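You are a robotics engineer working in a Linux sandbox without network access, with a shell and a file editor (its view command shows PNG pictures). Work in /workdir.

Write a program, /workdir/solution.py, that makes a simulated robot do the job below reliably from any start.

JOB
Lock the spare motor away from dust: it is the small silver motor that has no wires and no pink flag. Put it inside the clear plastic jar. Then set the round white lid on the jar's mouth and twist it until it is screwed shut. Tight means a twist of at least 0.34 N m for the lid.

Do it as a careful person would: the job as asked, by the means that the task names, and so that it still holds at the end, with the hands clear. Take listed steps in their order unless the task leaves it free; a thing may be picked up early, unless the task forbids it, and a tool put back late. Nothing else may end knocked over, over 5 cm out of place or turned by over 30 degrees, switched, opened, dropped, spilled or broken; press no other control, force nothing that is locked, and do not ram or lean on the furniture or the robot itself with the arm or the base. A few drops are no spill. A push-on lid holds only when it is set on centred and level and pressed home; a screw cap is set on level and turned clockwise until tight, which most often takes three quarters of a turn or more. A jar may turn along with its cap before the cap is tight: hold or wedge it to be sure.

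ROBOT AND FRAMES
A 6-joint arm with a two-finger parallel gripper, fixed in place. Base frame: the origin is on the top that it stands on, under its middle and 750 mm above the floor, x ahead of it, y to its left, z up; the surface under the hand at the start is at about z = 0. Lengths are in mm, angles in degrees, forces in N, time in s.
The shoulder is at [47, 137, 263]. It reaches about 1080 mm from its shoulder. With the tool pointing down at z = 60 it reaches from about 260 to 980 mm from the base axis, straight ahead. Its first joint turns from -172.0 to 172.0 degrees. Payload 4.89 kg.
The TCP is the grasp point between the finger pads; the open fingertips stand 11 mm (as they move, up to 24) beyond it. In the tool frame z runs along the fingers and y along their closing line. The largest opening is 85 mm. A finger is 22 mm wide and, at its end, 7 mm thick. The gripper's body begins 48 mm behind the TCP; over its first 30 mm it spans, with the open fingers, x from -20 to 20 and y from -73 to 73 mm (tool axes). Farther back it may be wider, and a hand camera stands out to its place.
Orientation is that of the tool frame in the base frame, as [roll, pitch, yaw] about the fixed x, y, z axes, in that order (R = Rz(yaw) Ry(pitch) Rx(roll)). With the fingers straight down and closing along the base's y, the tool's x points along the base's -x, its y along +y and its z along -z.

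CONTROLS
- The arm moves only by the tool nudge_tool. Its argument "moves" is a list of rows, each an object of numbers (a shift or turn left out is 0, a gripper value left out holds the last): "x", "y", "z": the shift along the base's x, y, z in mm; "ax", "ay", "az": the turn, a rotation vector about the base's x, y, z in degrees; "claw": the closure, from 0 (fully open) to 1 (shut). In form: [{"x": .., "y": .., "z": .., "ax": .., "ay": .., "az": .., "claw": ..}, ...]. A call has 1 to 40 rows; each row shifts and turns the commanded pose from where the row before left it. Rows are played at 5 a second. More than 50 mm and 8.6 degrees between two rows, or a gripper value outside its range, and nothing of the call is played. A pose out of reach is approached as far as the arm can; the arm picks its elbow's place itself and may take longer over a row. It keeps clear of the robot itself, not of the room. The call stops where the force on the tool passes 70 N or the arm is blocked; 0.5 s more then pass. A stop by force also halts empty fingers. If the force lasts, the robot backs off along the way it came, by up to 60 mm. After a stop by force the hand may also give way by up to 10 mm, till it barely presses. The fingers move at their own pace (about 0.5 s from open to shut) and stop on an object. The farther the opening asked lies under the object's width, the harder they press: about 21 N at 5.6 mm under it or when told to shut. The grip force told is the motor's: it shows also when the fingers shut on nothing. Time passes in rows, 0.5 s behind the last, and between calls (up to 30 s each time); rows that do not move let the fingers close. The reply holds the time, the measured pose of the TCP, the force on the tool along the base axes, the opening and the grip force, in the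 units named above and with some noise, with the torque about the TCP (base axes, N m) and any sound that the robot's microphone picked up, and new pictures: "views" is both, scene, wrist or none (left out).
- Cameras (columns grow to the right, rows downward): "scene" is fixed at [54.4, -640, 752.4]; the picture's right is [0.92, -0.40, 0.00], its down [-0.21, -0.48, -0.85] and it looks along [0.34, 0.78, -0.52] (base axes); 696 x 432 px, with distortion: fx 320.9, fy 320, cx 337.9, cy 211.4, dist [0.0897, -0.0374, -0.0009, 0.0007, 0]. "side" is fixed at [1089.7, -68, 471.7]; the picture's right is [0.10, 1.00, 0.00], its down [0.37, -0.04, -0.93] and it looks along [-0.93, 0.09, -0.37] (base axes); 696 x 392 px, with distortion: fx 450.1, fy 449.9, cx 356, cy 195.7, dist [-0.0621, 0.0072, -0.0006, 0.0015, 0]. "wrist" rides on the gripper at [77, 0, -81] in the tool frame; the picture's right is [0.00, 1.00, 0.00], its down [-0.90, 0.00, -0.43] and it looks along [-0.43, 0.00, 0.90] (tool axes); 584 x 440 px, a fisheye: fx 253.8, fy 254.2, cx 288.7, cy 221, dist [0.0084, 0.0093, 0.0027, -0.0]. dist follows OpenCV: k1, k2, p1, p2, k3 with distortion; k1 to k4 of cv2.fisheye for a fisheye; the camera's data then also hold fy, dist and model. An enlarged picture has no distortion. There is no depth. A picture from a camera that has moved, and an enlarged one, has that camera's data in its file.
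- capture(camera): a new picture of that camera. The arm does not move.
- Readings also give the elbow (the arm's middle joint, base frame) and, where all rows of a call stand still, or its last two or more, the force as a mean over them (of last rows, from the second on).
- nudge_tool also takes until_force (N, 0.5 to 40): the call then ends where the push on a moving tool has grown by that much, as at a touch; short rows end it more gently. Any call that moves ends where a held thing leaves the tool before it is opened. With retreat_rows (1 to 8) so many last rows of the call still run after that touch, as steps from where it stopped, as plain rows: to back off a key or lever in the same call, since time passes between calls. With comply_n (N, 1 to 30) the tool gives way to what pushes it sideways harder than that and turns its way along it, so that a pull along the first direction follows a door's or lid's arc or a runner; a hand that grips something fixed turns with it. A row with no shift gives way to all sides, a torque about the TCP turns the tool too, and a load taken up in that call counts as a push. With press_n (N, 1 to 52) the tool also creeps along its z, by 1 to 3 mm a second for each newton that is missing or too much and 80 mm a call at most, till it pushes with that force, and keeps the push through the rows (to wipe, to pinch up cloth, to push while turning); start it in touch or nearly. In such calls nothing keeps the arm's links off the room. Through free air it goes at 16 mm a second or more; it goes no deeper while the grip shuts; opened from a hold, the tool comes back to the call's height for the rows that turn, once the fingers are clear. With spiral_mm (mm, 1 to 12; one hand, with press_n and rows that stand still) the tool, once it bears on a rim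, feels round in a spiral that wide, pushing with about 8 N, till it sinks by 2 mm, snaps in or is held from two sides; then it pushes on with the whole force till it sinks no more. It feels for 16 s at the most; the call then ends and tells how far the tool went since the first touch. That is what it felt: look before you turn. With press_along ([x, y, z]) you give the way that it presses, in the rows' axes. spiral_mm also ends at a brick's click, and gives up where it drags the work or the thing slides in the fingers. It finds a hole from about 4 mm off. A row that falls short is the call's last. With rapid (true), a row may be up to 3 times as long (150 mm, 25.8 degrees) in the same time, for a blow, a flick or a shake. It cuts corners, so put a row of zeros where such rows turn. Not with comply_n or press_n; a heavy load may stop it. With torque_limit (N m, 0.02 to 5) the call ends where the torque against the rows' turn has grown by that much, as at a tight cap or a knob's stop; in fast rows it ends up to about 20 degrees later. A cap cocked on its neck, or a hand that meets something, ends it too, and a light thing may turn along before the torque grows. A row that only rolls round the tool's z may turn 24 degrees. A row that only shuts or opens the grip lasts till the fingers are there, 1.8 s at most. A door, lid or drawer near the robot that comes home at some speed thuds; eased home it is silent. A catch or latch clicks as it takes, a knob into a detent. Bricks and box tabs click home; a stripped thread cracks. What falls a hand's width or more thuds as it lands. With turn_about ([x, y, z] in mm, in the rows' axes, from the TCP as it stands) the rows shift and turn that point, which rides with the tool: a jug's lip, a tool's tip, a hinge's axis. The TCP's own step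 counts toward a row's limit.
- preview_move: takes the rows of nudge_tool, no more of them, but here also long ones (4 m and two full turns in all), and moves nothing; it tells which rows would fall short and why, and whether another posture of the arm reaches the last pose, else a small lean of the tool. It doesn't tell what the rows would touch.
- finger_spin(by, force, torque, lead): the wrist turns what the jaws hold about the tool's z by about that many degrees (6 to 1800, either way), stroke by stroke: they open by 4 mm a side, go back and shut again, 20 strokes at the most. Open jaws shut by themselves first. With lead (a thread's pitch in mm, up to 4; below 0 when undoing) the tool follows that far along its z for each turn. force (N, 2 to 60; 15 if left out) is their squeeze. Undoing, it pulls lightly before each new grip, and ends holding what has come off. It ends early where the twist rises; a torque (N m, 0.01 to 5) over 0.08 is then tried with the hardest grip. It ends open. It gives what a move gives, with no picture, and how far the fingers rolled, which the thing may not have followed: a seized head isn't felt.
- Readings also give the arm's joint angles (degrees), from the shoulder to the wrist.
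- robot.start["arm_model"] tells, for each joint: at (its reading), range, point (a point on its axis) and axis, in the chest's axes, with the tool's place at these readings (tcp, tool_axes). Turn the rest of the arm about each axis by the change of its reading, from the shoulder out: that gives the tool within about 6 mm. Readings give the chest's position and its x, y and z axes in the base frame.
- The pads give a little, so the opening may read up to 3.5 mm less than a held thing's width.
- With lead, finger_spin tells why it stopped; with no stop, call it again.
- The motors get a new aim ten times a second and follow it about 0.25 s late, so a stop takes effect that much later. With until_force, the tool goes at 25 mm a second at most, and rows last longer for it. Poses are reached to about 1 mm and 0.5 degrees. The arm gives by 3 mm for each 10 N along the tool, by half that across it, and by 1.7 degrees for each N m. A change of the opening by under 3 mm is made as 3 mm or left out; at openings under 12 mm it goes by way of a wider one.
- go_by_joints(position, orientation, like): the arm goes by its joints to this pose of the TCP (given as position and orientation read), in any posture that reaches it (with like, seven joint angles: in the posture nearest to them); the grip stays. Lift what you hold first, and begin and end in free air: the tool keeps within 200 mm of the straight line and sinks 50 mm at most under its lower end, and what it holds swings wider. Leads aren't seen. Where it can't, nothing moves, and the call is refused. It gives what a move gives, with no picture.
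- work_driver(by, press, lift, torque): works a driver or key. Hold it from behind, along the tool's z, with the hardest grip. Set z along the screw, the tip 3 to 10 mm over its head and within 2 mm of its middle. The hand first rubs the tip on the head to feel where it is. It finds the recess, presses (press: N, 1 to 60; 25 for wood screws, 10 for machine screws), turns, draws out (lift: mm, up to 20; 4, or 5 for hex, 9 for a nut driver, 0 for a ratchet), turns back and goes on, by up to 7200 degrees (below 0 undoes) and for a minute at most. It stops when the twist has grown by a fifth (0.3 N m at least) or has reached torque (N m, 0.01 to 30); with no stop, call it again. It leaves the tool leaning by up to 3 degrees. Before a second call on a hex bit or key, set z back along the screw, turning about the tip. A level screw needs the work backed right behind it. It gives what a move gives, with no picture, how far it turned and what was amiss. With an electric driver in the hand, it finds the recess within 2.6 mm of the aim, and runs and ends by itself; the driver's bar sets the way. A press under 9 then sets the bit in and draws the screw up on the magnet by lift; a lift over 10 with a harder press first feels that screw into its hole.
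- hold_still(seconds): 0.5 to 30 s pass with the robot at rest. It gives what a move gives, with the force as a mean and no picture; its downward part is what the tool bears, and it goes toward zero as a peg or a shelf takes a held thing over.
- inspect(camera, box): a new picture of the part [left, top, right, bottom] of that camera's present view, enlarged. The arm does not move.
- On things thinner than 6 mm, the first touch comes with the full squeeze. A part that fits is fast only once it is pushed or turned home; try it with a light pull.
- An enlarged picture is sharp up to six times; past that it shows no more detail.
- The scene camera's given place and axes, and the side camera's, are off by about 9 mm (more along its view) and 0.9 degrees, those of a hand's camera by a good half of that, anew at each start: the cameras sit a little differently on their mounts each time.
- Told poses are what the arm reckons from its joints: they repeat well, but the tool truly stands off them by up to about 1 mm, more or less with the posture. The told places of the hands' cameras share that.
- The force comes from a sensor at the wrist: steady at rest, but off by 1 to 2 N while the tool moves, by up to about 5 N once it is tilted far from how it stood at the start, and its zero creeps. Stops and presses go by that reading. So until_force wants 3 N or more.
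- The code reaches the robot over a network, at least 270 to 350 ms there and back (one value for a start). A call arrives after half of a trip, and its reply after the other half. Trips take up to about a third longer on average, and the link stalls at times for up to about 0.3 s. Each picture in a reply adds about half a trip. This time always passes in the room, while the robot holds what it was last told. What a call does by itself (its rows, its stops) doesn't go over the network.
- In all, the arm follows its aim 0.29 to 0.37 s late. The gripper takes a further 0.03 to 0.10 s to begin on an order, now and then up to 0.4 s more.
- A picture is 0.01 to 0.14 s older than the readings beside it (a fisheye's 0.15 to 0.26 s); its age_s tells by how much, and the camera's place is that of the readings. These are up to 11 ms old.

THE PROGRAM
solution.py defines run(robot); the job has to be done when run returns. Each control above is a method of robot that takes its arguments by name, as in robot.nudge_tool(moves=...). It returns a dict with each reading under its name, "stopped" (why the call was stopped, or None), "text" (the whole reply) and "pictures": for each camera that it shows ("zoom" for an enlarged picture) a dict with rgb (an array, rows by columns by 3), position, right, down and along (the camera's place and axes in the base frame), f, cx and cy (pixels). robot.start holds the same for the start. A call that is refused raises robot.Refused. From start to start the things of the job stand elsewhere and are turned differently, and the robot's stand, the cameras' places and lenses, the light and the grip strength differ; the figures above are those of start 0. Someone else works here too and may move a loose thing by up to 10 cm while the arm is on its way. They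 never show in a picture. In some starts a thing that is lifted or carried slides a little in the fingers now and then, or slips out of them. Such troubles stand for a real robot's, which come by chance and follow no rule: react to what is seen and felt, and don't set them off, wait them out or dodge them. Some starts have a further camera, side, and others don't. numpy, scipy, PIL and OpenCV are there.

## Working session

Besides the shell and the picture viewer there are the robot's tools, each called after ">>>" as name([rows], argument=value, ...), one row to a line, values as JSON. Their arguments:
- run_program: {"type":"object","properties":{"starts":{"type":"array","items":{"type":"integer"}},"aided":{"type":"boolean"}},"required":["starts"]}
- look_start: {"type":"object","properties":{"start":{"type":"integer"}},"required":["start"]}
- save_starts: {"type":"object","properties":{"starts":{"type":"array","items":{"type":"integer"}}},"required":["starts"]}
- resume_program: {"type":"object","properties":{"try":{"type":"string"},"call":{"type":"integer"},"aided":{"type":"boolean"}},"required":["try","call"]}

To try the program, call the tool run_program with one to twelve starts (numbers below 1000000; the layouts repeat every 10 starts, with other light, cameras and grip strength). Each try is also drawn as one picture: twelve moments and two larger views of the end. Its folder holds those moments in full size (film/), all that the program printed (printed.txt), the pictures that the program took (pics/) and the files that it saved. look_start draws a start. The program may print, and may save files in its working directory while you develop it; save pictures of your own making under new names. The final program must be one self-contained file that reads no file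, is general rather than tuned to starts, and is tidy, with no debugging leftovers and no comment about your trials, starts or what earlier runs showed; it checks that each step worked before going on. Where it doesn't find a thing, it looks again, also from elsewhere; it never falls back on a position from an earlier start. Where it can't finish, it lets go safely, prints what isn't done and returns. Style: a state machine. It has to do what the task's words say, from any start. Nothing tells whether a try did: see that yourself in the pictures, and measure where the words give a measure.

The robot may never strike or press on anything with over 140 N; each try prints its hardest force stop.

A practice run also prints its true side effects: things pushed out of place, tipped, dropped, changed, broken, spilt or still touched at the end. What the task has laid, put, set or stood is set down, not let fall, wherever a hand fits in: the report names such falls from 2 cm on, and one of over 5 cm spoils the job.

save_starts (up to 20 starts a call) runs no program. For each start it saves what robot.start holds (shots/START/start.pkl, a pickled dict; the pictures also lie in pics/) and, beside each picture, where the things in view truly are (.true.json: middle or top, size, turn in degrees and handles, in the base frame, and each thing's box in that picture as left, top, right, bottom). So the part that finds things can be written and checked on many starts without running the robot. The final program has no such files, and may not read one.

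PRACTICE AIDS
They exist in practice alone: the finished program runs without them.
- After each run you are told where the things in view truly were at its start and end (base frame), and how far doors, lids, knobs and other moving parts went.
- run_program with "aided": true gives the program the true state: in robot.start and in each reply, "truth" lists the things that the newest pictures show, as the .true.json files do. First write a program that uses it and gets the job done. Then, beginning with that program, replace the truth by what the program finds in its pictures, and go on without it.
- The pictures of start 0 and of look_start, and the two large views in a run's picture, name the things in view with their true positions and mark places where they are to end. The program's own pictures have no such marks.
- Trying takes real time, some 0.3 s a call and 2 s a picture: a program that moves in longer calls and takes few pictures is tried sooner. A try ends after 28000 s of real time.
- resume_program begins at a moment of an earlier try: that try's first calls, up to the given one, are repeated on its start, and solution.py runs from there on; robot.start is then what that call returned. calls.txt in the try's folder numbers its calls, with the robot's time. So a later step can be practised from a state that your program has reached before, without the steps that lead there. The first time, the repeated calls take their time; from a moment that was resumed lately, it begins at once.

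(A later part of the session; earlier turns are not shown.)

View /workdir/v/last_a.png

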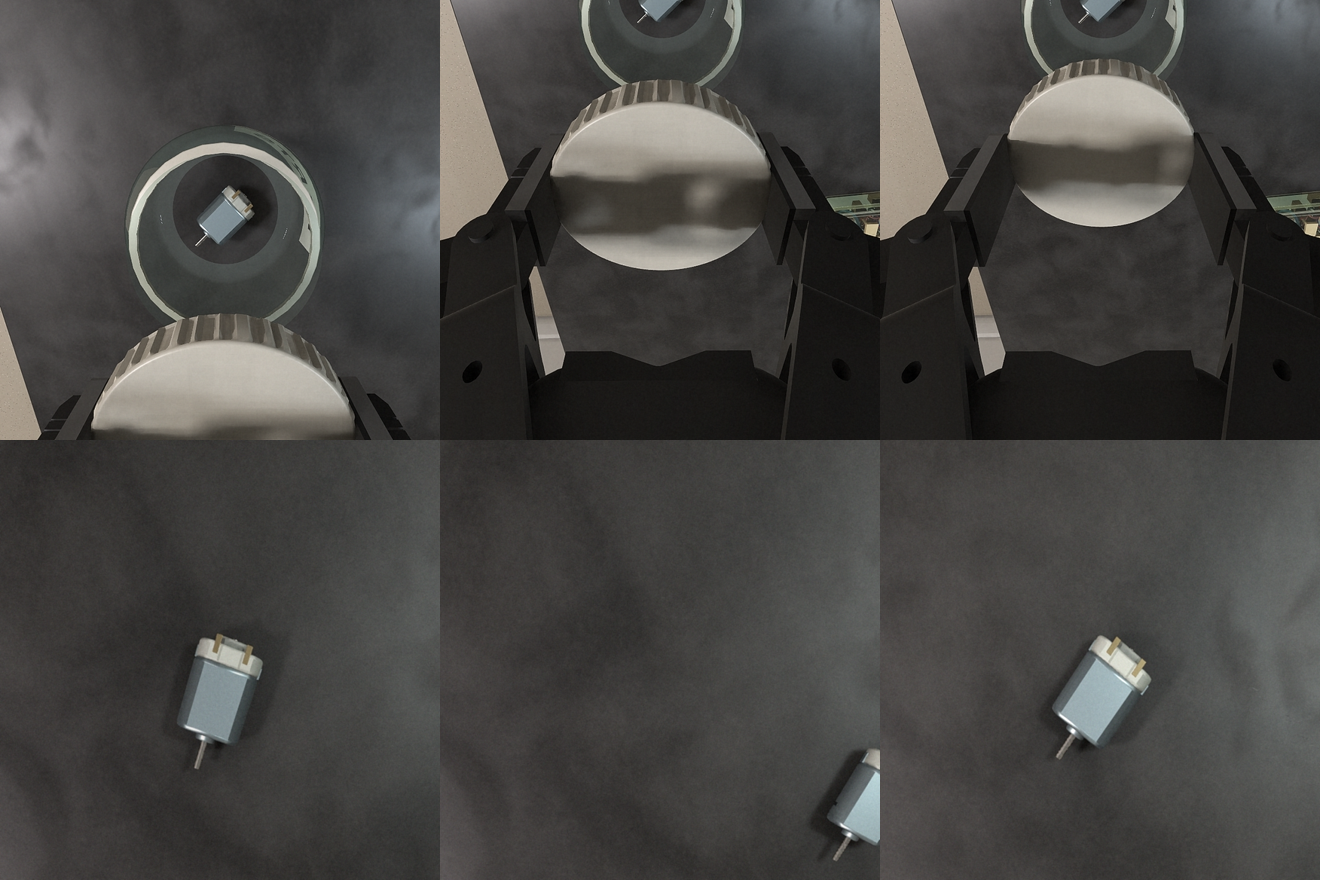

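```bash
cd /workdir && for s in 220 221 222 223 224 225 226 227 228 229; do echo -n "$s: "; grep -E 'inspect|capture' runs/049_start$s/calls.txt | awk '{printf "%s ",$1}' | tr ' ' '\n' | tail -9 | tr '\n' ' '; echo " last $(tail -1 runs/049_start$s/calls.txt | cut -d' ' -f1)"; done
cat > solution.py <<'E'
def run(robot):
    truth = {t["name"]: t for t in robot.capture(camera="wrist")["truth"]}
    print("SETON", robot.start["position"], robot.start["opening"], truth["lid"]["centre"], truth["lid"]["yaw"], truth["parts jar"]["yaw"], "lid-jar", (truth["lid"]["yaw"] - truth["parts jar"]["yaw"]) % 360)
E
```

```text
220: 62 66 73 74 79 85 89 102 114  last 115
221: 59 63 70 71 76 82 86 97 110  last 111
222: 64 68 75 76 81 87 91 102 115  last 116
223: 62 66 73 74 79 85 89 99 112  last 113
224: 59 63 70 71 76 82 86 98 111  last 112
225: 83 87 94 95 99 105 109 120 133  last 134
226: 67 71 78 79 84 90 94 105 118  last 119
227: 75 79 86 87 92 98 102 114 127  last 128
228: 62 66 73 74 79 85 89 101 114  last 115
229: 59 63 70 71 76 82 86 96 109  last 110
```

>>> resume_program(try="049_start220", call=85, aided=true)

```text
start 220: the program ran to its end; ended at 143 s after 1 calls; force stops 0; side effects: none; picture: runs/053_start220/film.png
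truly, at the start (base frame, mm): spare motor middle [369.0, 73.0, 8.0], turned -39.0 degrees; parts jar middle [299.0, -161.0, 49.0], turned -100.0 degrees
truly, at the end (base frame, mm): spare motor middle [298.0, -162.0, 12.0], turned -142.0 degrees; parts jar middle [299.0, -162.0, 49.0], turned -100.0 degrees; lid middle [299.0, -162.0, 97.0], turned 20.0 degrees; left pad reverse key middle [519.0, -29.0, 25.0], slid to -0.0 (shut 0.0, open 2.0); left pad outer key middle [504.0, -16.0, 25.0], slid to -0.0 (shut 0.0, open 2.0); left pad inner key middle [532.0, -15.0, 25.0], slid to -0.0 (shut 0.0, open 2.0); left pad forward key middle [517.0, -2.0, 25.0], slid to -0.0 (shut 0.0, open 2.0); lithium cell middle [553.0, -40.0, 9.0], turned 6.0 degrees; remote control lid middle [550.0, -20.0, 20.0], turned to -0.0 degrees (shut 0.0, open 125.0); remote control middle [551.0, -18.0, 10.0], turned 6.0 degrees; right pad inner key middle [572.0, -9.0, 25.0], slid to -0.0 (shut 0.0, open 2.0); right pad reverse key middle [585.0, -22.0, 25.0], slid to -0.0 (shut 0.0, open 2.0); right pad forward key middle [583.0, 6.0, 25.0], slid to -0.0 (shut 0.0, open 2.0); right pad outer key middle [597.0, -7.0, 25.0], slid to -0.0 (shut 0.0, open 2.0); bottle cap middle [291.0, 130.0, 10.0], turned 30.0 degrees; far small motor flag middle [554.0, 70.0, 8.0], turned to 0.0 degrees (shut 0.0, open 360.0)
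truly, parts that move: left pad outer key slides from 0 (shut) to 2 (open) mm: -0 at the start, -0 to -0 on the way, -0 at the end; left pad reverse key slides from 0 (shut) to 2 (open) mm: -0 at the start, -0 to -0 on the way, -0 at the end; left pad forward key slides from 0 (shut) to 2 (open) mm: -0 at the start, -0 to -0 on the way, -0 at the end; left pad inner key slides from 0 (shut) to 2 (open) mm: -0 at the start, -0 to -0 on the way, -0 at the end; remote control lid turns from 0 (shut) to 125 (open) degrees: -0 at the start, -0 to -0 on the way, -0 at the end; right pad inner key slides from 0 (shut) to 2 (open) mm: -0 at the start, -0 to -0 on the way, -0 at the end; right pad reverse key slides from 0 (shut) to 2 (open) mm: -0 at the start, -0 to -0 on the way, -0 at the end; right pad forward key slides from 0 (shut) to 2 (open) mm: -0 at the start, -0 to -0 on the way, -0 at the end
SETON [346.1, -223.7, 149.6] 85.2 [299.0, -162.0, 97.0] 20.0 -100.0 lid-jar 120.0
```

>>> resume_program(try="049_start221", call=82, aided=true)

```text
start 221: the program ran to its end; ended at 137 s after 1 calls; force stops 0; side effects: none; picture: runs/054_start221/film.png
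truly, at the start (base frame, mm): spare motor middle [456.0, 73.0, 8.0], turned 145.0 degrees; parts jar middle [462.0, -311.0, 49.0], turned 84.0 degrees
truly, at the end (base frame, mm): spare motor middle [455.0, -323.0, 12.0], turned 43.0 degrees; parts jar middle [462.0, -312.0, 49.0], turned 84.0 degrees; lid middle [462.0, -312.0, 97.0], turned 57.0 degrees; left pad reverse key middle [569.0, -29.0, 25.0], slid to -0.0 (shut 0.0, open 2.0); lithium cell middle [603.0, -40.0, 9.0], turned 6.0 degrees; left pad outer key middle [554.0, -16.0, 25.0], slid to -0.0 (shut 0.0, open 2.0); left pad inner key middle [582.0, -15.0, 25.0], slid to -0.0 (shut 0.0, open 2.0); remote control lid middle [600.0, -20.0, 20.0], turned to -0.0 degrees (shut 0.0, open 125.0); remote control middle [601.0, -18.0, 10.0], turned 6.0 degrees; right pad reverse key middle [635.0, -22.0, 25.0], slid to -0.0 (shut 0.0, open 2.0); left pad forward key middle [567.0, -2.0, 25.0], slid to -0.0 (shut 0.0, open 2.0); right pad inner key middle [622.0, -9.0, 25.0], slid to -0.0 (shut 0.0, open 2.0); right pad outer key middle [647.0, -7.0, 25.0], slid to -0.0 (shut 0.0, open 2.0); right pad forward key middle [633.0, 6.0, 25.0], slid to -0.0 (shut 0.0, open 2.0); near small motor flag middle [667.0, 26.0, 8.0], turned to -0.0 degrees (shut 0.0, open 360.0); near small motor middle [667.0, 31.0, 8.0], turned -172.0 degrees
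truly, parts that move: left pad outer key slides from 0 (shut) to 2 (open) mm: -0 at the start, -0 to -0 on the way, -0 at the end; left pad reverse key slides from 0 (shut) to 2 (open) mm: -0 at the start, -0 to -0 on the way, -0 at the end; left pad forward key slides from 0 (shut) to 2 (open) mm: -0 at the start, -0 to -0 on the way, -0 at the end; left pad inner key slides from 0 (shut) to 2 (open) mm: -0 at the start, -0 to -0 on the way, -0 at the end; remote control lid turns from 0 (shut) to 125 (open) degrees: -0 at the start, -0 to -0 on the way, -0 at the end; right pad inner key slides from 0 (shut) to 2 (open) mm: -0 at the start, -0 to -0 on the way, -0 at the end; right pad reverse key slides from 0 (shut) to 2 (open) mm: -0 at the start, -0 to -0 on the way, -0 at the end; right pad forward key slides from 0 (shut) to 2 (open) mm: -0 at the start, -0 to -0 on the way, -0 at the end
SETON [513.6, -369.2, 150.4] 85.1 [462.0, -312.0, 97.0] 57.0 84.0 lid-jar 333.0
```

>>> resume_program(try="049_start222", call=87, aided=true)

```text
start 222: the program ran to its end; ended at 140 s after 1 calls; force stops 0; side effects: none; picture: runs/055_start222/film.png
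truly, at the start (base frame, mm): spare motor middle [479.0, 185.0, 8.0], turned -55.0 degrees; parts jar middle [300.0, -260.0, 49.0], turned -90.0 degrees; lid middle [600.0, -210.0, 8.0], turned 0.0 degrees
truly, at the end (base frame, mm): spare motor middle [349.0, -229.0, 12.0], turned -142.0 degrees; parts jar middle [349.0, -230.0, 49.0], turned -90.0 degrees; lid middle [349.0, -230.0, 97.0], turned 34.0 degrees; left pad reverse key middle [519.0, -29.0, 25.0], slid to -0.0 (shut 0.0, open 2.0); left pad outer key middle [504.0, -16.0, 25.0], slid to -0.0 (shut 0.0, open 2.0); lithium cell middle [553.0, -40.0, 9.0], turned 6.0 degrees; left pad inner key middle [532.0, -15.0, 25.0], slid to -0.0 (shut 0.0, open 2.0); left pad forward key middle [517.0, -2.0, 25.0], slid to -0.0 (shut 0.0, open 2.0); remote control lid middle [550.0, -20.0, 20.0], turned to -0.0 degrees (shut 0.0, open 125.0); remote control middle [551.0, -18.0, 10.0], turned 6.0 degrees; right pad reverse key middle [585.0, -22.0, 25.0], slid to -0.0 (shut 0.0, open 2.0); right pad inner key middle [572.0, -9.0, 25.0], slid to -0.0 (shut 0.0, open 2.0); right pad outer key middle [597.0, -7.0, 25.0], slid to -0.0 (shut 0.0, open 2.0); right pad forward key middle [583.0, 6.0, 25.0], slid to -0.0 (shut 0.0, open 2.0); near small motor middle [617.0, 31.0, 8.0], turned -172.0 degrees; far small motor flag middle [554.0, 70.0, 8.0], turned to 0.0 degrees (shut 0.0, open 360.0)
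truly, parts that move: left pad outer key slides from 0 (shut) to 2 (open) mm: -0 at the start, -0 to -0 on the way, -0 at the end; left pad reverse key slides from 0 (shut) to 2 (open) mm: -0 at the start, -0 to -0 on the way, -0 at the end; left pad forward key slides from 0 (shut) to 2 (open) mm: -0 at the start, -0 to -0 on the way, -0 at the end; left pad inner key slides from 0 (shut) to 2 (open) mm: -0 at the start, -0 to -0 on the way, -0 at the end; remote control lid turns from 0 (shut) to 125 (open) degrees: -0 at the start, -0 to -0 on the way, -0 at the end; right pad inner key slides from 0 (shut) to 2 (open) mm: -0 at the start, -0 to -0 on the way, -0 at the end; right pad reverse key slides from 0 (shut) to 2 (open) mm: -0 at the start, -0 to -0 on the way, -0 at the end; right pad forward key slides from 0 (shut) to 2 (open) mm: -0 at the start, -0 to -0 on the way, -0 at the end
SETON [397.6, -291.6, 149.9] 85.0 [349.0, -230.0, 97.0] 34.0 -90.0 lid-jar 124.0
```

>>> resume_program(try="049_start223", call=85, aided=true)

```text
start 223: the program ran to its end; ended at 143 s after 1 calls; force stops 0; side effects: none; picture: runs/056_start223/film.png
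truly, at the start (base frame, mm): spare motor middle [488.0, 1.0, 8.0], turned -21.0 degrees; parts jar middle [321.0, -109.0, 49.0], turned 9.0 degrees
truly, at the end (base frame, mm): spare motor middle [318.0, -108.0, 12.0], turned -132.0 degrees; parts jar middle [321.0, -109.0, 49.0], turned 9.0 degrees; lid middle [321.0, -109.0, 97.0], turned 13.0 degrees; left pad outer key middle [554.0, -16.0, 25.0], slid to -0.0 (shut 0.0, open 2.0); left pad reverse key middle [569.0, -29.0, 25.0], slid to -0.0 (shut 0.0, open 2.0); left pad forward key middle [567.0, -2.0, 25.0], slid to -0.0 (shut 0.0, open 2.0); left pad inner key middle [582.0, -15.0, 25.0], slid to -0.0 (shut 0.0, open 2.0); lithium cell middle [603.0, -40.0, 9.0], turned 6.0 degrees; remote control lid middle [600.0, -20.0, 20.0], turned to -0.0 degrees (shut 0.0, open 125.0); remote control middle [601.0, -18.0, 10.0], turned 6.0 degrees; right pad inner key middle [622.0, -9.0, 25.0], slid to -0.0 (shut 0.0, open 2.0); right pad reverse key middle [635.0, -22.0, 25.0], slid to -0.0 (shut 0.0, open 2.0); bottle cap middle [341.0, 130.0, 10.0], turned 30.0 degrees; right pad forward key middle [633.0, 6.0, 25.0], slid to -0.0 (shut 0.0, open 2.0); right pad outer key middle [647.0, -7.0, 25.0], slid to -0.0 (shut 0.0, open 2.0); bottle cap middle [287.0, 130.0, 10.0], turned 0.0 degrees
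truly, parts that move: left pad outer key slides from 0 (shut) to 2 (open) mm: -0 at the start, -0 to -0 on the way, -0 at the end; left pad reverse key slides from 0 (shut) to 2 (open) mm: -0 at the start, -0 to -0 on the way, -0 at the end; left pad forward key slides from 0 (shut) to 2 (open) mm: -0 at the start, -0 to -0 on the way, -0 at the end; left pad inner key slides from 0 (shut) to 2 (open) mm: -0 at the start, -0 to -0 on the way, -0 at the end; remote control lid turns from 0 (shut) to 125 (open) degrees: -0 at the start, -0 to -0 on the way, -0 at the end; right pad inner key slides from 0 (shut) to 2 (open) mm: -0 at the start, -0 to -0 on the way, -0 at the end; right pad reverse key slides from 0 (shut) to 2 (open) mm: -0 at the start, -0 to -0 on the way, -0 at the end; right pad forward key slides from 0 (shut) to 2 (open) mm: -0 at the start, -0 to -0 on the way, -0 at the end
SETON [377.3, -161.3, 150.3] 85.3 [321.0, -109.0, 97.0] 13.0 9.0 lid-jar 4.0
```

>>> resume_program(try="049_start224", call=82, aided=true)

```text
start 224: the program ran to its end; ended at 135 s after 1 calls; force stops 0; side effects: none; picture: runs/057_start224/film.png
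truly, at the start (base frame, mm): spare motor middle [409.0, 59.0, 8.0], turned -59.0 degrees; parts jar middle [287.0, -205.0, 49.0], turned -3.0 degrees; right pad inner key middle [622.0, -9.0, 25.0], slid to -0.0 (shut 0.0, open 2.0); right pad reverse key middle [635.0, -22.0, 25.0], slid to -0.0 (shut 0.0, open 2.0); left pad inner key middle [582.0, -15.0, 25.0], slid to -0.0 (shut 0.0, open 2.0); right pad forward key middle [633.0, 6.0, 25.0], slid to -0.0 (shut 0.0, open 2.0); right pad outer key middle [647.0, -7.0, 25.0], slid to -0.0 (shut 0.0, open 2.0); left pad reverse key middle [569.0, -29.0, 25.0], slid to -0.0 (shut 0.0, open 2.0); left pad forward key middle [567.0, -2.0, 25.0], slid to -0.0 (shut 0.0, open 2.0); remote control lid middle [600.0, -20.0, 20.0], turned to -0.0 degrees (shut 0.0, open 125.0); left pad outer key middle [554.0, -16.0, 25.0], slid to -0.0 (shut 0.0, open 2.0); lithium cell middle [603.0, -40.0, 9.0], turned 6.0 degrees; remote control middle [601.0, -18.0, 10.0], turned 6.0 degrees; near small motor middle [667.0, 31.0, 8.0], turned -172.0 degrees; far small motor middle [604.0, 75.0, 8.0], turned -176.0 degrees; near gear motor middle [686.0, 37.0, 5.0], turned -154.0 degrees
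truly, at the end (base frame, mm): spare motor middle [285.0, -204.0, 12.0], turned -149.0 degrees; parts jar middle [286.0, -205.0, 49.0], turned -3.0 degrees; lid middle [286.0, -205.0, 97.0], turned 29.0 degrees; left pad outer key middle [554.0, -16.0, 25.0], slid to -0.0 (shut 0.0, open 2.0); left pad reverse key middle [569.0, -29.0, 25.0], slid to -0.0 (shut 0.0, open 2.0); left pad forward key middle [567.0, -2.0, 25.0], slid to -0.0 (shut 0.0, open 2.0); left pad inner key middle [582.0, -15.0, 25.0], slid to -0.0 (shut 0.0, open 2.0); lithium cell middle [603.0, -40.0, 9.0], turned 6.0 degrees; remote control lid middle [600.0, -20.0, 20.0], turned to -0.0 degrees (shut 0.0, open 125.0); remote control middle [601.0, -18.0, 10.0], turned 6.0 degrees; right pad inner key middle [622.0, -9.0, 25.0], slid to -0.0 (shut 0.0, open 2.0); right pad reverse key middle [635.0, -22.0, 25.0], slid to -0.0 (shut 0.0, open 2.0); bottle cap middle [341.0, 130.0, 10.0], turned 30.0 degrees; bottle cap middle [287.0, 130.0, 10.0], turned 0.0 degrees; right pad forward key middle [633.0, 6.0, 25.0], slid to -0.0 (shut 0.0, open 2.0); right pad outer key middle [647.0, -7.0, 25.0], slid to -0.0 (shut 0.0, open 2.0)
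truly, parts that move: right pad inner key slides from 0 (shut) to 2 (open) mm: -0 at the start, -0 to -0 on the way, -0 at the end; right pad reverse key slides from 0 (shut) to 2 (open) mm: -0 at the start, -0 to -0 on the way, -0 at the end; left pad inner key slides from 0 (shut) to 2 (open) mm: -0 at the start, -0 to -0 on the way, -0 at the end; right pad forward key slides from 0 (shut) to 2 (open) mm: -0 at the start, -0 to -0 on the way, -0 at the end; right pad outer key slides from 0 (shut) to 2 (open) mm: -0 at the start, -0 to -0 on the way, -0 at the end; left pad reverse key slides from 0 (shut) to 2 (open) mm: -0 at the start, -0 to -0 on the way, -0 at the end; left pad forward key slides from 0 (shut) to 2 (open) mm: -0 at the start, -0 to -0 on the way, -0 at the end; remote control lid turns from 0 (shut) to 125 (open) degrees: -0 at the start, -0 to -0 on the way, -0 at the end
SETON [327.1, -270.6, 149.9] 85.2 [286.0, -205.0, 97.0] 29.0 -3.0 lid-jar 32.0
```

>>> resume_program(try="049_start225", call=105, aided=true)

```text
start 225: the program ran to its end; ended at 175 s after 1 calls; force stops 0; side effects: none; picture: runs/058_start225/film.png
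truly, at the start (base frame, mm): spare motor middle [486.0, 54.0, 8.0], turned -19.0 degrees; parts jar middle [369.0, -205.0, 49.0], turned -147.0 degrees
truly, at the end (base frame, mm): spare motor middle [369.0, -205.0, 12.0], turned -137.0 degrees; parts jar middle [369.0, -206.0, 49.0], turned -147.0 degrees; lid middle [369.0, -206.0, 97.0], turned 25.0 degrees; left pad reverse key middle [569.0, -29.0, 25.0], slid to -0.0 (shut 0.0, open 2.0); left pad outer key middle [554.0, -16.0, 25.0], slid to -0.0 (shut 0.0, open 2.0); lithium cell middle [603.0, -40.0, 9.0], turned 6.0 degrees; left pad inner key middle [582.0, -15.0, 25.0], slid to -0.0 (shut 0.0, open 2.0); left pad forward key middle [567.0, -2.0, 25.0], slid to -0.0 (shut 0.0, open 2.0); remote control lid middle [600.0, -20.0, 20.0], turned to -0.0 degrees (shut 0.0, open 125.0); remote control middle [601.0, -18.0, 10.0], turned 6.0 degrees; right pad reverse key middle [635.0, -22.0, 25.0], slid to -0.0 (shut 0.0, open 2.0); right pad inner key middle [622.0, -9.0, 25.0], slid to -0.0 (shut 0.0, open 2.0); right pad outer key middle [647.0, -7.0, 25.0], slid to -0.0 (shut 0.0, open 2.0); right pad forward key middle [633.0, 6.0, 25.0], slid to -0.0 (shut 0.0, open 2.0); near small motor middle [667.0, 31.0, 8.0], turned -172.0 degrees; far small motor flag middle [604.0, 70.0, 8.0], turned to 0.0 degrees (shut 0.0, open 360.0)
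truly, parts that move: left pad outer key slides from 0 (shut) to 2 (open) mm: -0 at the start, -0 to -0 on the way, -0 at the end; left pad reverse key slides from 0 (shut) to 2 (open) mm: -0 at the start, -0 to -0 on the way, -0 at the end; left pad forward key slides from 0 (shut) to 2 (open) mm: -0 at the start, -0 to -0 on the way, -0 at the end; left pad inner key slides from 0 (shut) to 2 (open) mm: -0 at the start, -0 to -0 on the way, -0 at the end; remote control lid turns from 0 (shut) to 125 (open) degrees: -0 at the start, -0 to -0 on the way, -0 at the end; right pad inner key slides from 0 (shut) to 2 (open) mm: -0 at the start, -0 to -0 on the way, -0 at the end; right pad reverse key slides from 0 (shut) to 2 (open) mm: -0 at the start, -0 to -0 on the way, -0 at the end; right pad forward key slides from 0 (shut) to 2 (open) mm: -0 at the start, -0 to -0 on the way, -0 at the end
SETON [421.6, -263.5, 149.9] 84.9 [369.0, -206.0, 97.0] 25.0 -147.0 lid-jar 172.0
```

>>> resume_program(try="049_start226", call=90, aided=true)

```text
start 226: the program ran to its end; ended at 144 s after 1 calls; force stops 0; side effects: none; picture: runs/059_start226/film.png
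truly, at the start (base frame, mm): spare motor middle [419.0, -58.0, 8.0], turned 84.0 degrees; parts jar middle [256.0, -213.0, 49.0], turned 57.0 degrees; lid middle [550.0, -210.0, 8.0], turned 0.0 degrees
truly, at the end (base frame, mm): spare motor middle [349.0, -227.0, 12.0], turned 39.0 degrees; parts jar middle [347.0, -224.0, 49.0], turned 56.0 degrees; lid middle [347.0, -224.0, 97.0], turned 30.0 degrees; left pad reverse key middle [469.0, -29.0, 25.0], slid to -0.0 (shut 0.0, open 2.0); left pad outer key middle [454.0, -16.0, 25.0], slid to -0.0 (shut 0.0, open 2.0); lithium cell middle [503.0, -40.0, 9.0], turned 6.0 degrees; left pad inner key middle [482.0, -15.0, 25.0], slid to -0.0 (shut 0.0, open 2.0); remote control lid middle [500.0, -20.0, 20.0], turned to -0.0 degrees (shut 0.0, open 125.0); left pad forward key middle [467.0, -2.0, 25.0], slid to -0.0 (shut 0.0, open 2.0); remote control middle [501.0, -18.0, 10.0], turned 6.0 degrees; right pad reverse key middle [535.0, -22.0, 25.0], slid to -0.0 (shut 0.0, open 2.0); right pad inner key middle [522.0, -9.0, 25.0], slid to -0.0 (shut 0.0, open 2.0); right pad outer key middle [547.0, -7.0, 25.0], slid to -0.0 (shut 0.0, open 2.0); right pad forward key middle [533.0, 6.0, 25.0], slid to -0.0 (shut 0.0, open 2.0); near small motor flag middle [567.0, 26.0, 8.0], turned to -0.0 degrees (shut 0.0, open 360.0); near small motor middle [567.0, 31.0, 8.0], turned -172.0 degrees
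truly, parts that move: left pad reverse key slides from 0 (shut) to 2 (open) mm: -0 at the start, -0 to -0 on the way, -0 at the end; left pad inner key slides from 0 (shut) to 2 (open) mm: -0 at the start, -0 to -0 on the way, -0 at the end; left pad outer key slides from 0 (shut) to 2 (open) mm: -0 at the start, -0 to -0 on the way, -0 at the end; left pad forward key slides from 0 (shut) to 2 (open) mm: -0 at the start, -0 to -0 on the way, -0 at the end; right pad inner key slides from 0 (shut) to 2 (open) mm: -0 at the start, -0 to -0 on the way, -0 at the end; right pad reverse key slides from 0 (shut) to 2 (open) mm: -0 at the start, -0 to -0 on the way, -0 at the end; remote control lid turns from 0 (shut) to 125 (open) degrees: -0 at the start, -0 to -0 on the way, -0 at the end; right pad forward key slides from 0 (shut) to 2 (open) mm: -0 at the start, -0 to -0 on the way, -0 at the end
SETON [395.1, -282.6, 150.4] 85.3 [347.0, -224.0, 97.0] 30.0 56.0 lid-jar 334.0
```

>>> resume_program(try="049_start227", call=98, aided=true)

```text
start 227: the program ran to its end; ended at 158 s after 1 calls; force stops 0; side effects: none; picture: runs/060_start227/film.png
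truly, at the start (base frame, mm): spare motor middle [375.0, -50.0, 8.0], turned -137.0 degrees; parts jar middle [364.0, -214.0, 49.0], turned -103.0 degrees
truly, at the end (base frame, mm): spare motor middle [362.0, -212.0, 12.0], turned -139.0 degrees; parts jar middle [363.0, -214.0, 49.0], turned -103.0 degrees; lid middle [363.0, -214.0, 97.0], turned 27.0 degrees; left pad reverse key middle [569.0, -29.0, 25.0], slid to -0.0 (shut 0.0, open 2.0); left pad outer key middle [554.0, -16.0, 25.0], slid to -0.0 (shut 0.0, open 2.0); lithium cell middle [603.0, -40.0, 9.0], turned 6.0 degrees; left pad inner key middle [582.0, -15.0, 25.0], slid to -0.0 (shut 0.0, open 2.0); left pad forward key middle [567.0, -2.0, 25.0], slid to -0.0 (shut 0.0, open 2.0); remote control lid middle [600.0, -20.0, 20.0], turned to -0.0 degrees (shut 0.0, open 125.0); remote control middle [601.0, -18.0, 10.0], turned 6.0 degrees; right pad reverse key middle [635.0, -22.0, 25.0], slid to -0.0 (shut 0.0, open 2.0); right pad inner key middle [622.0, -9.0, 25.0], slid to -0.0 (shut 0.0, open 2.0); right pad outer key middle [647.0, -7.0, 25.0], slid to -0.0 (shut 0.0, open 2.0); right pad forward key middle [633.0, 6.0, 25.0], slid to -0.0 (shut 0.0, open 2.0); near small motor middle [667.0, 31.0, 8.0], turned -172.0 degrees; far small motor flag middle [604.0, 70.0, 8.0], turned to 0.0 degrees (shut 0.0, open 360.0)
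truly, parts that move: left pad outer key slides from 0 (shut) to 2 (open) mm: -0 at the start, -0 to -0 on the way, -0 at the end; left pad reverse key slides from 0 (shut) to 2 (open) mm: -0 at the start, -0 to -0 on the way, -0 at the end; left pad forward key slides from 0 (shut) to 2 (open) mm: -0 at the start, -0 to -0 on the way, -0 at the end; left pad inner key slides from 0 (shut) to 2 (open) mm: -0 at the start, -0 to -0 on the way, -0 at the end; remote control lid turns from 0 (shut) to 125 (open) degrees: -0 at the start, -0 to -0 on the way, -0 at the end; right pad inner key slides from 0 (shut) to 2 (open) mm: -0 at the start, -0 to -0 on the way, -0 at the end; right pad reverse key slides from 0 (shut) to 2 (open) mm: -0 at the start, -0 to -0 on the way, -0 at the end; right pad forward key slides from 0 (shut) to 2 (open) mm: -0 at the start, -0 to -0 on the way, -0 at the end
SETON [414.4, -272.1, 150.5] 85.2 [363.0, -214.0, 97.0] 27.0 -103.0 lid-jar 130.0
```

>>> resume_program(try="049_start228", call=85, aided=true)

```text
start 228: the program ran to its end; ended at 134 s after 1 calls; force stops 0; side effects: none; picture: runs/061_start228/film.png
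truly, at the start (base frame, mm): spare motor middle [536.0, -90.0, 8.0], turned 168.0 degrees; parts jar middle [425.0, -214.0, 49.0], turned -95.0 degrees; lid middle [600.0, -210.0, 8.0], turned 0.0 degrees
truly, at the end (base frame, mm): spare motor middle [426.0, -213.0, 12.0], turned -132.0 degrees; parts jar middle [426.0, -214.0, 49.0], turned -94.0 degrees; lid middle [426.0, -214.0, 97.0], turned 31.0 degrees; left pad reverse key middle [519.0, -29.0, 25.0], slid to -0.0 (shut 0.0, open 2.0); lithium cell middle [553.0, -40.0, 9.0], turned 6.0 degrees; left pad outer key middle [504.0, -16.0, 25.0], slid to -0.0 (shut 0.0, open 2.0); left pad inner key middle [532.0, -15.0, 25.0], slid to -0.0 (shut 0.0, open 2.0); remote control lid middle [550.0, -20.0, 20.0], turned to -0.0 degrees (shut 0.0, open 125.0); right pad reverse key middle [585.0, -22.0, 25.0], slid to -0.0 (shut 0.0, open 2.0); remote control middle [551.0, -18.0, 10.0], turned 6.0 degrees; left pad forward key middle [517.0, -2.0, 25.0], slid to -0.0 (shut 0.0, open 2.0); right pad inner key middle [572.0, -9.0, 25.0], slid to -0.0 (shut 0.0, open 2.0); right pad outer key middle [597.0, -7.0, 25.0], slid to -0.0 (shut 0.0, open 2.0); right pad forward key middle [583.0, 6.0, 25.0], slid to -0.0 (shut 0.0, open 2.0); near small motor flag middle [617.0, 26.0, 8.0], turned to -0.0 degrees (shut 0.0, open 360.0); near small motor middle [617.0, 31.0, 8.0], turned -172.0 degrees
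truly, parts that move: left pad outer key slides from 0 (shut) to 2 (open) mm: -0 at the start, -0 to -0 on the way, -0 at the end; left pad reverse key slides from 0 (shut) to 2 (open) mm: -0 at the start, -0 to -0 on the way, -0 at the end; left pad forward key slides from 0 (shut) to 2 (open) mm: -0 at the start, -0 to -0 on the way, -0 at the end; left pad inner key slides from 0 (shut) to 2 (open) mm: -0 at the start, -0 to -0 on the way, -0 at the end; remote control lid turns from 0 (shut) to 125 (open) degrees: -0 at the start, -0 to -0 on the way, -0 at the end; right pad inner key slides from 0 (shut) to 2 (open) mm: -0 at the start, -0 to -0 on the way, -0 at the end; right pad reverse key slides from 0 (shut) to 2 (open) mm: -0 at the start, -0 to -0 on the way, -0 at the end; right pad forward key slides from 0 (shut) to 2 (open) mm: -0 at the start, -0 to -0 on the way, -0 at the end
SETON [483.4, -265.6, 149.6] 85.1 [426.0, -214.0, 97.0] 31.0 -94.0 lid-jar 125.0
```

>>> resume_program(try="049_start229", call=82, aided=true)

```text
start 229: the program ran to its end; ended at 139 s after 1 calls; force stops 0; side effects: none; picture: runs/062_start229/film.png
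truly, at the start (base frame, mm): spare motor middle [408.0, 184.0, 8.0], turned -58.0 degrees; parts jar middle [276.0, -206.0, 49.0], turned 12.0 degrees
truly, at the end (base frame, mm): spare motor middle [276.0, -205.0, 12.0], turned -150.0 degrees; parts jar middle [277.0, -206.0, 49.0], turned 12.0 degrees; lid middle [277.0, -206.0, 97.0], turned 27.0 degrees; left pad reverse key middle [519.0, -29.0, 25.0], slid to -0.0 (shut 0.0, open 2.0); left pad outer key middle [504.0, -16.0, 25.0], slid to -0.0 (shut 0.0, open 2.0); left pad inner key middle [532.0, -15.0, 25.0], slid to -0.0 (shut 0.0, open 2.0); left pad forward key middle [517.0, -2.0, 25.0], slid to -0.0 (shut 0.0, open 2.0); lithium cell middle [553.0, -40.0, 9.0], turned 6.0 degrees; remote control lid middle [550.0, -20.0, 20.0], turned to -0.0 degrees (shut 0.0, open 125.0); remote control middle [551.0, -18.0, 10.0], turned 6.0 degrees; right pad inner key middle [572.0, -9.0, 25.0], slid to -0.0 (shut 0.0, open 2.0); right pad reverse key middle [585.0, -22.0, 25.0], slid to -0.0 (shut 0.0, open 2.0); right pad forward key middle [583.0, 6.0, 25.0], slid to -0.0 (shut 0.0, open 2.0); right pad outer key middle [597.0, -7.0, 25.0], slid to -0.0 (shut 0.0, open 2.0); bottle cap middle [291.0, 130.0, 10.0], turned 30.0 degrees; bottle cap middle [237.0, 130.0, 10.0], turned 0.0 degrees
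truly, parts that move: left pad outer key slides from 0 (shut) to 2 (open) mm: -0 at the start, -0 to -0 on the way, -0 at the end; left pad reverse key slides from 0 (shut) to 2 (open) mm: -0 at the start, -0 to -0 on the way, -0 at the end; left pad forward key slides from 0 (shut) to 2 (open) mm: -0 at the start, -0 to -0 on the way, -0 at the end; left pad inner key slides from 0 (shut) to 2 (open) mm: -0 at the start, -0 to -0 on the way, -0 at the end; remote control lid turns from 0 (shut) to 125 (open) degrees: -0 at the start, -0 to -0 on the way, -0 at the end; right pad inner key slides from 0 (shut) to 2 (open) mm: -0 at the start, -0 to -0 on the way, -0 at the end; right pad reverse key slides from 0 (shut) to 2 (open) mm: -0 at the start, -0 to -0 on the way, -0 at the end; right pad forward key slides from 0 (shut) to 2 (open) mm: -0 at the start, -0 to -0 on the way, -0 at the end
SETON [315.4, -273.9, 150.1] 85.2 [277.0, -206.0, 97.0] 27.0 12.0 lid-jar 15.0
```

```bash
cd /workdir && cp dev/final_c.py solution.py && md5sum solution.py
```

```text
c387490d1b00af5dcffd50d8eb068a17  solution.py
```

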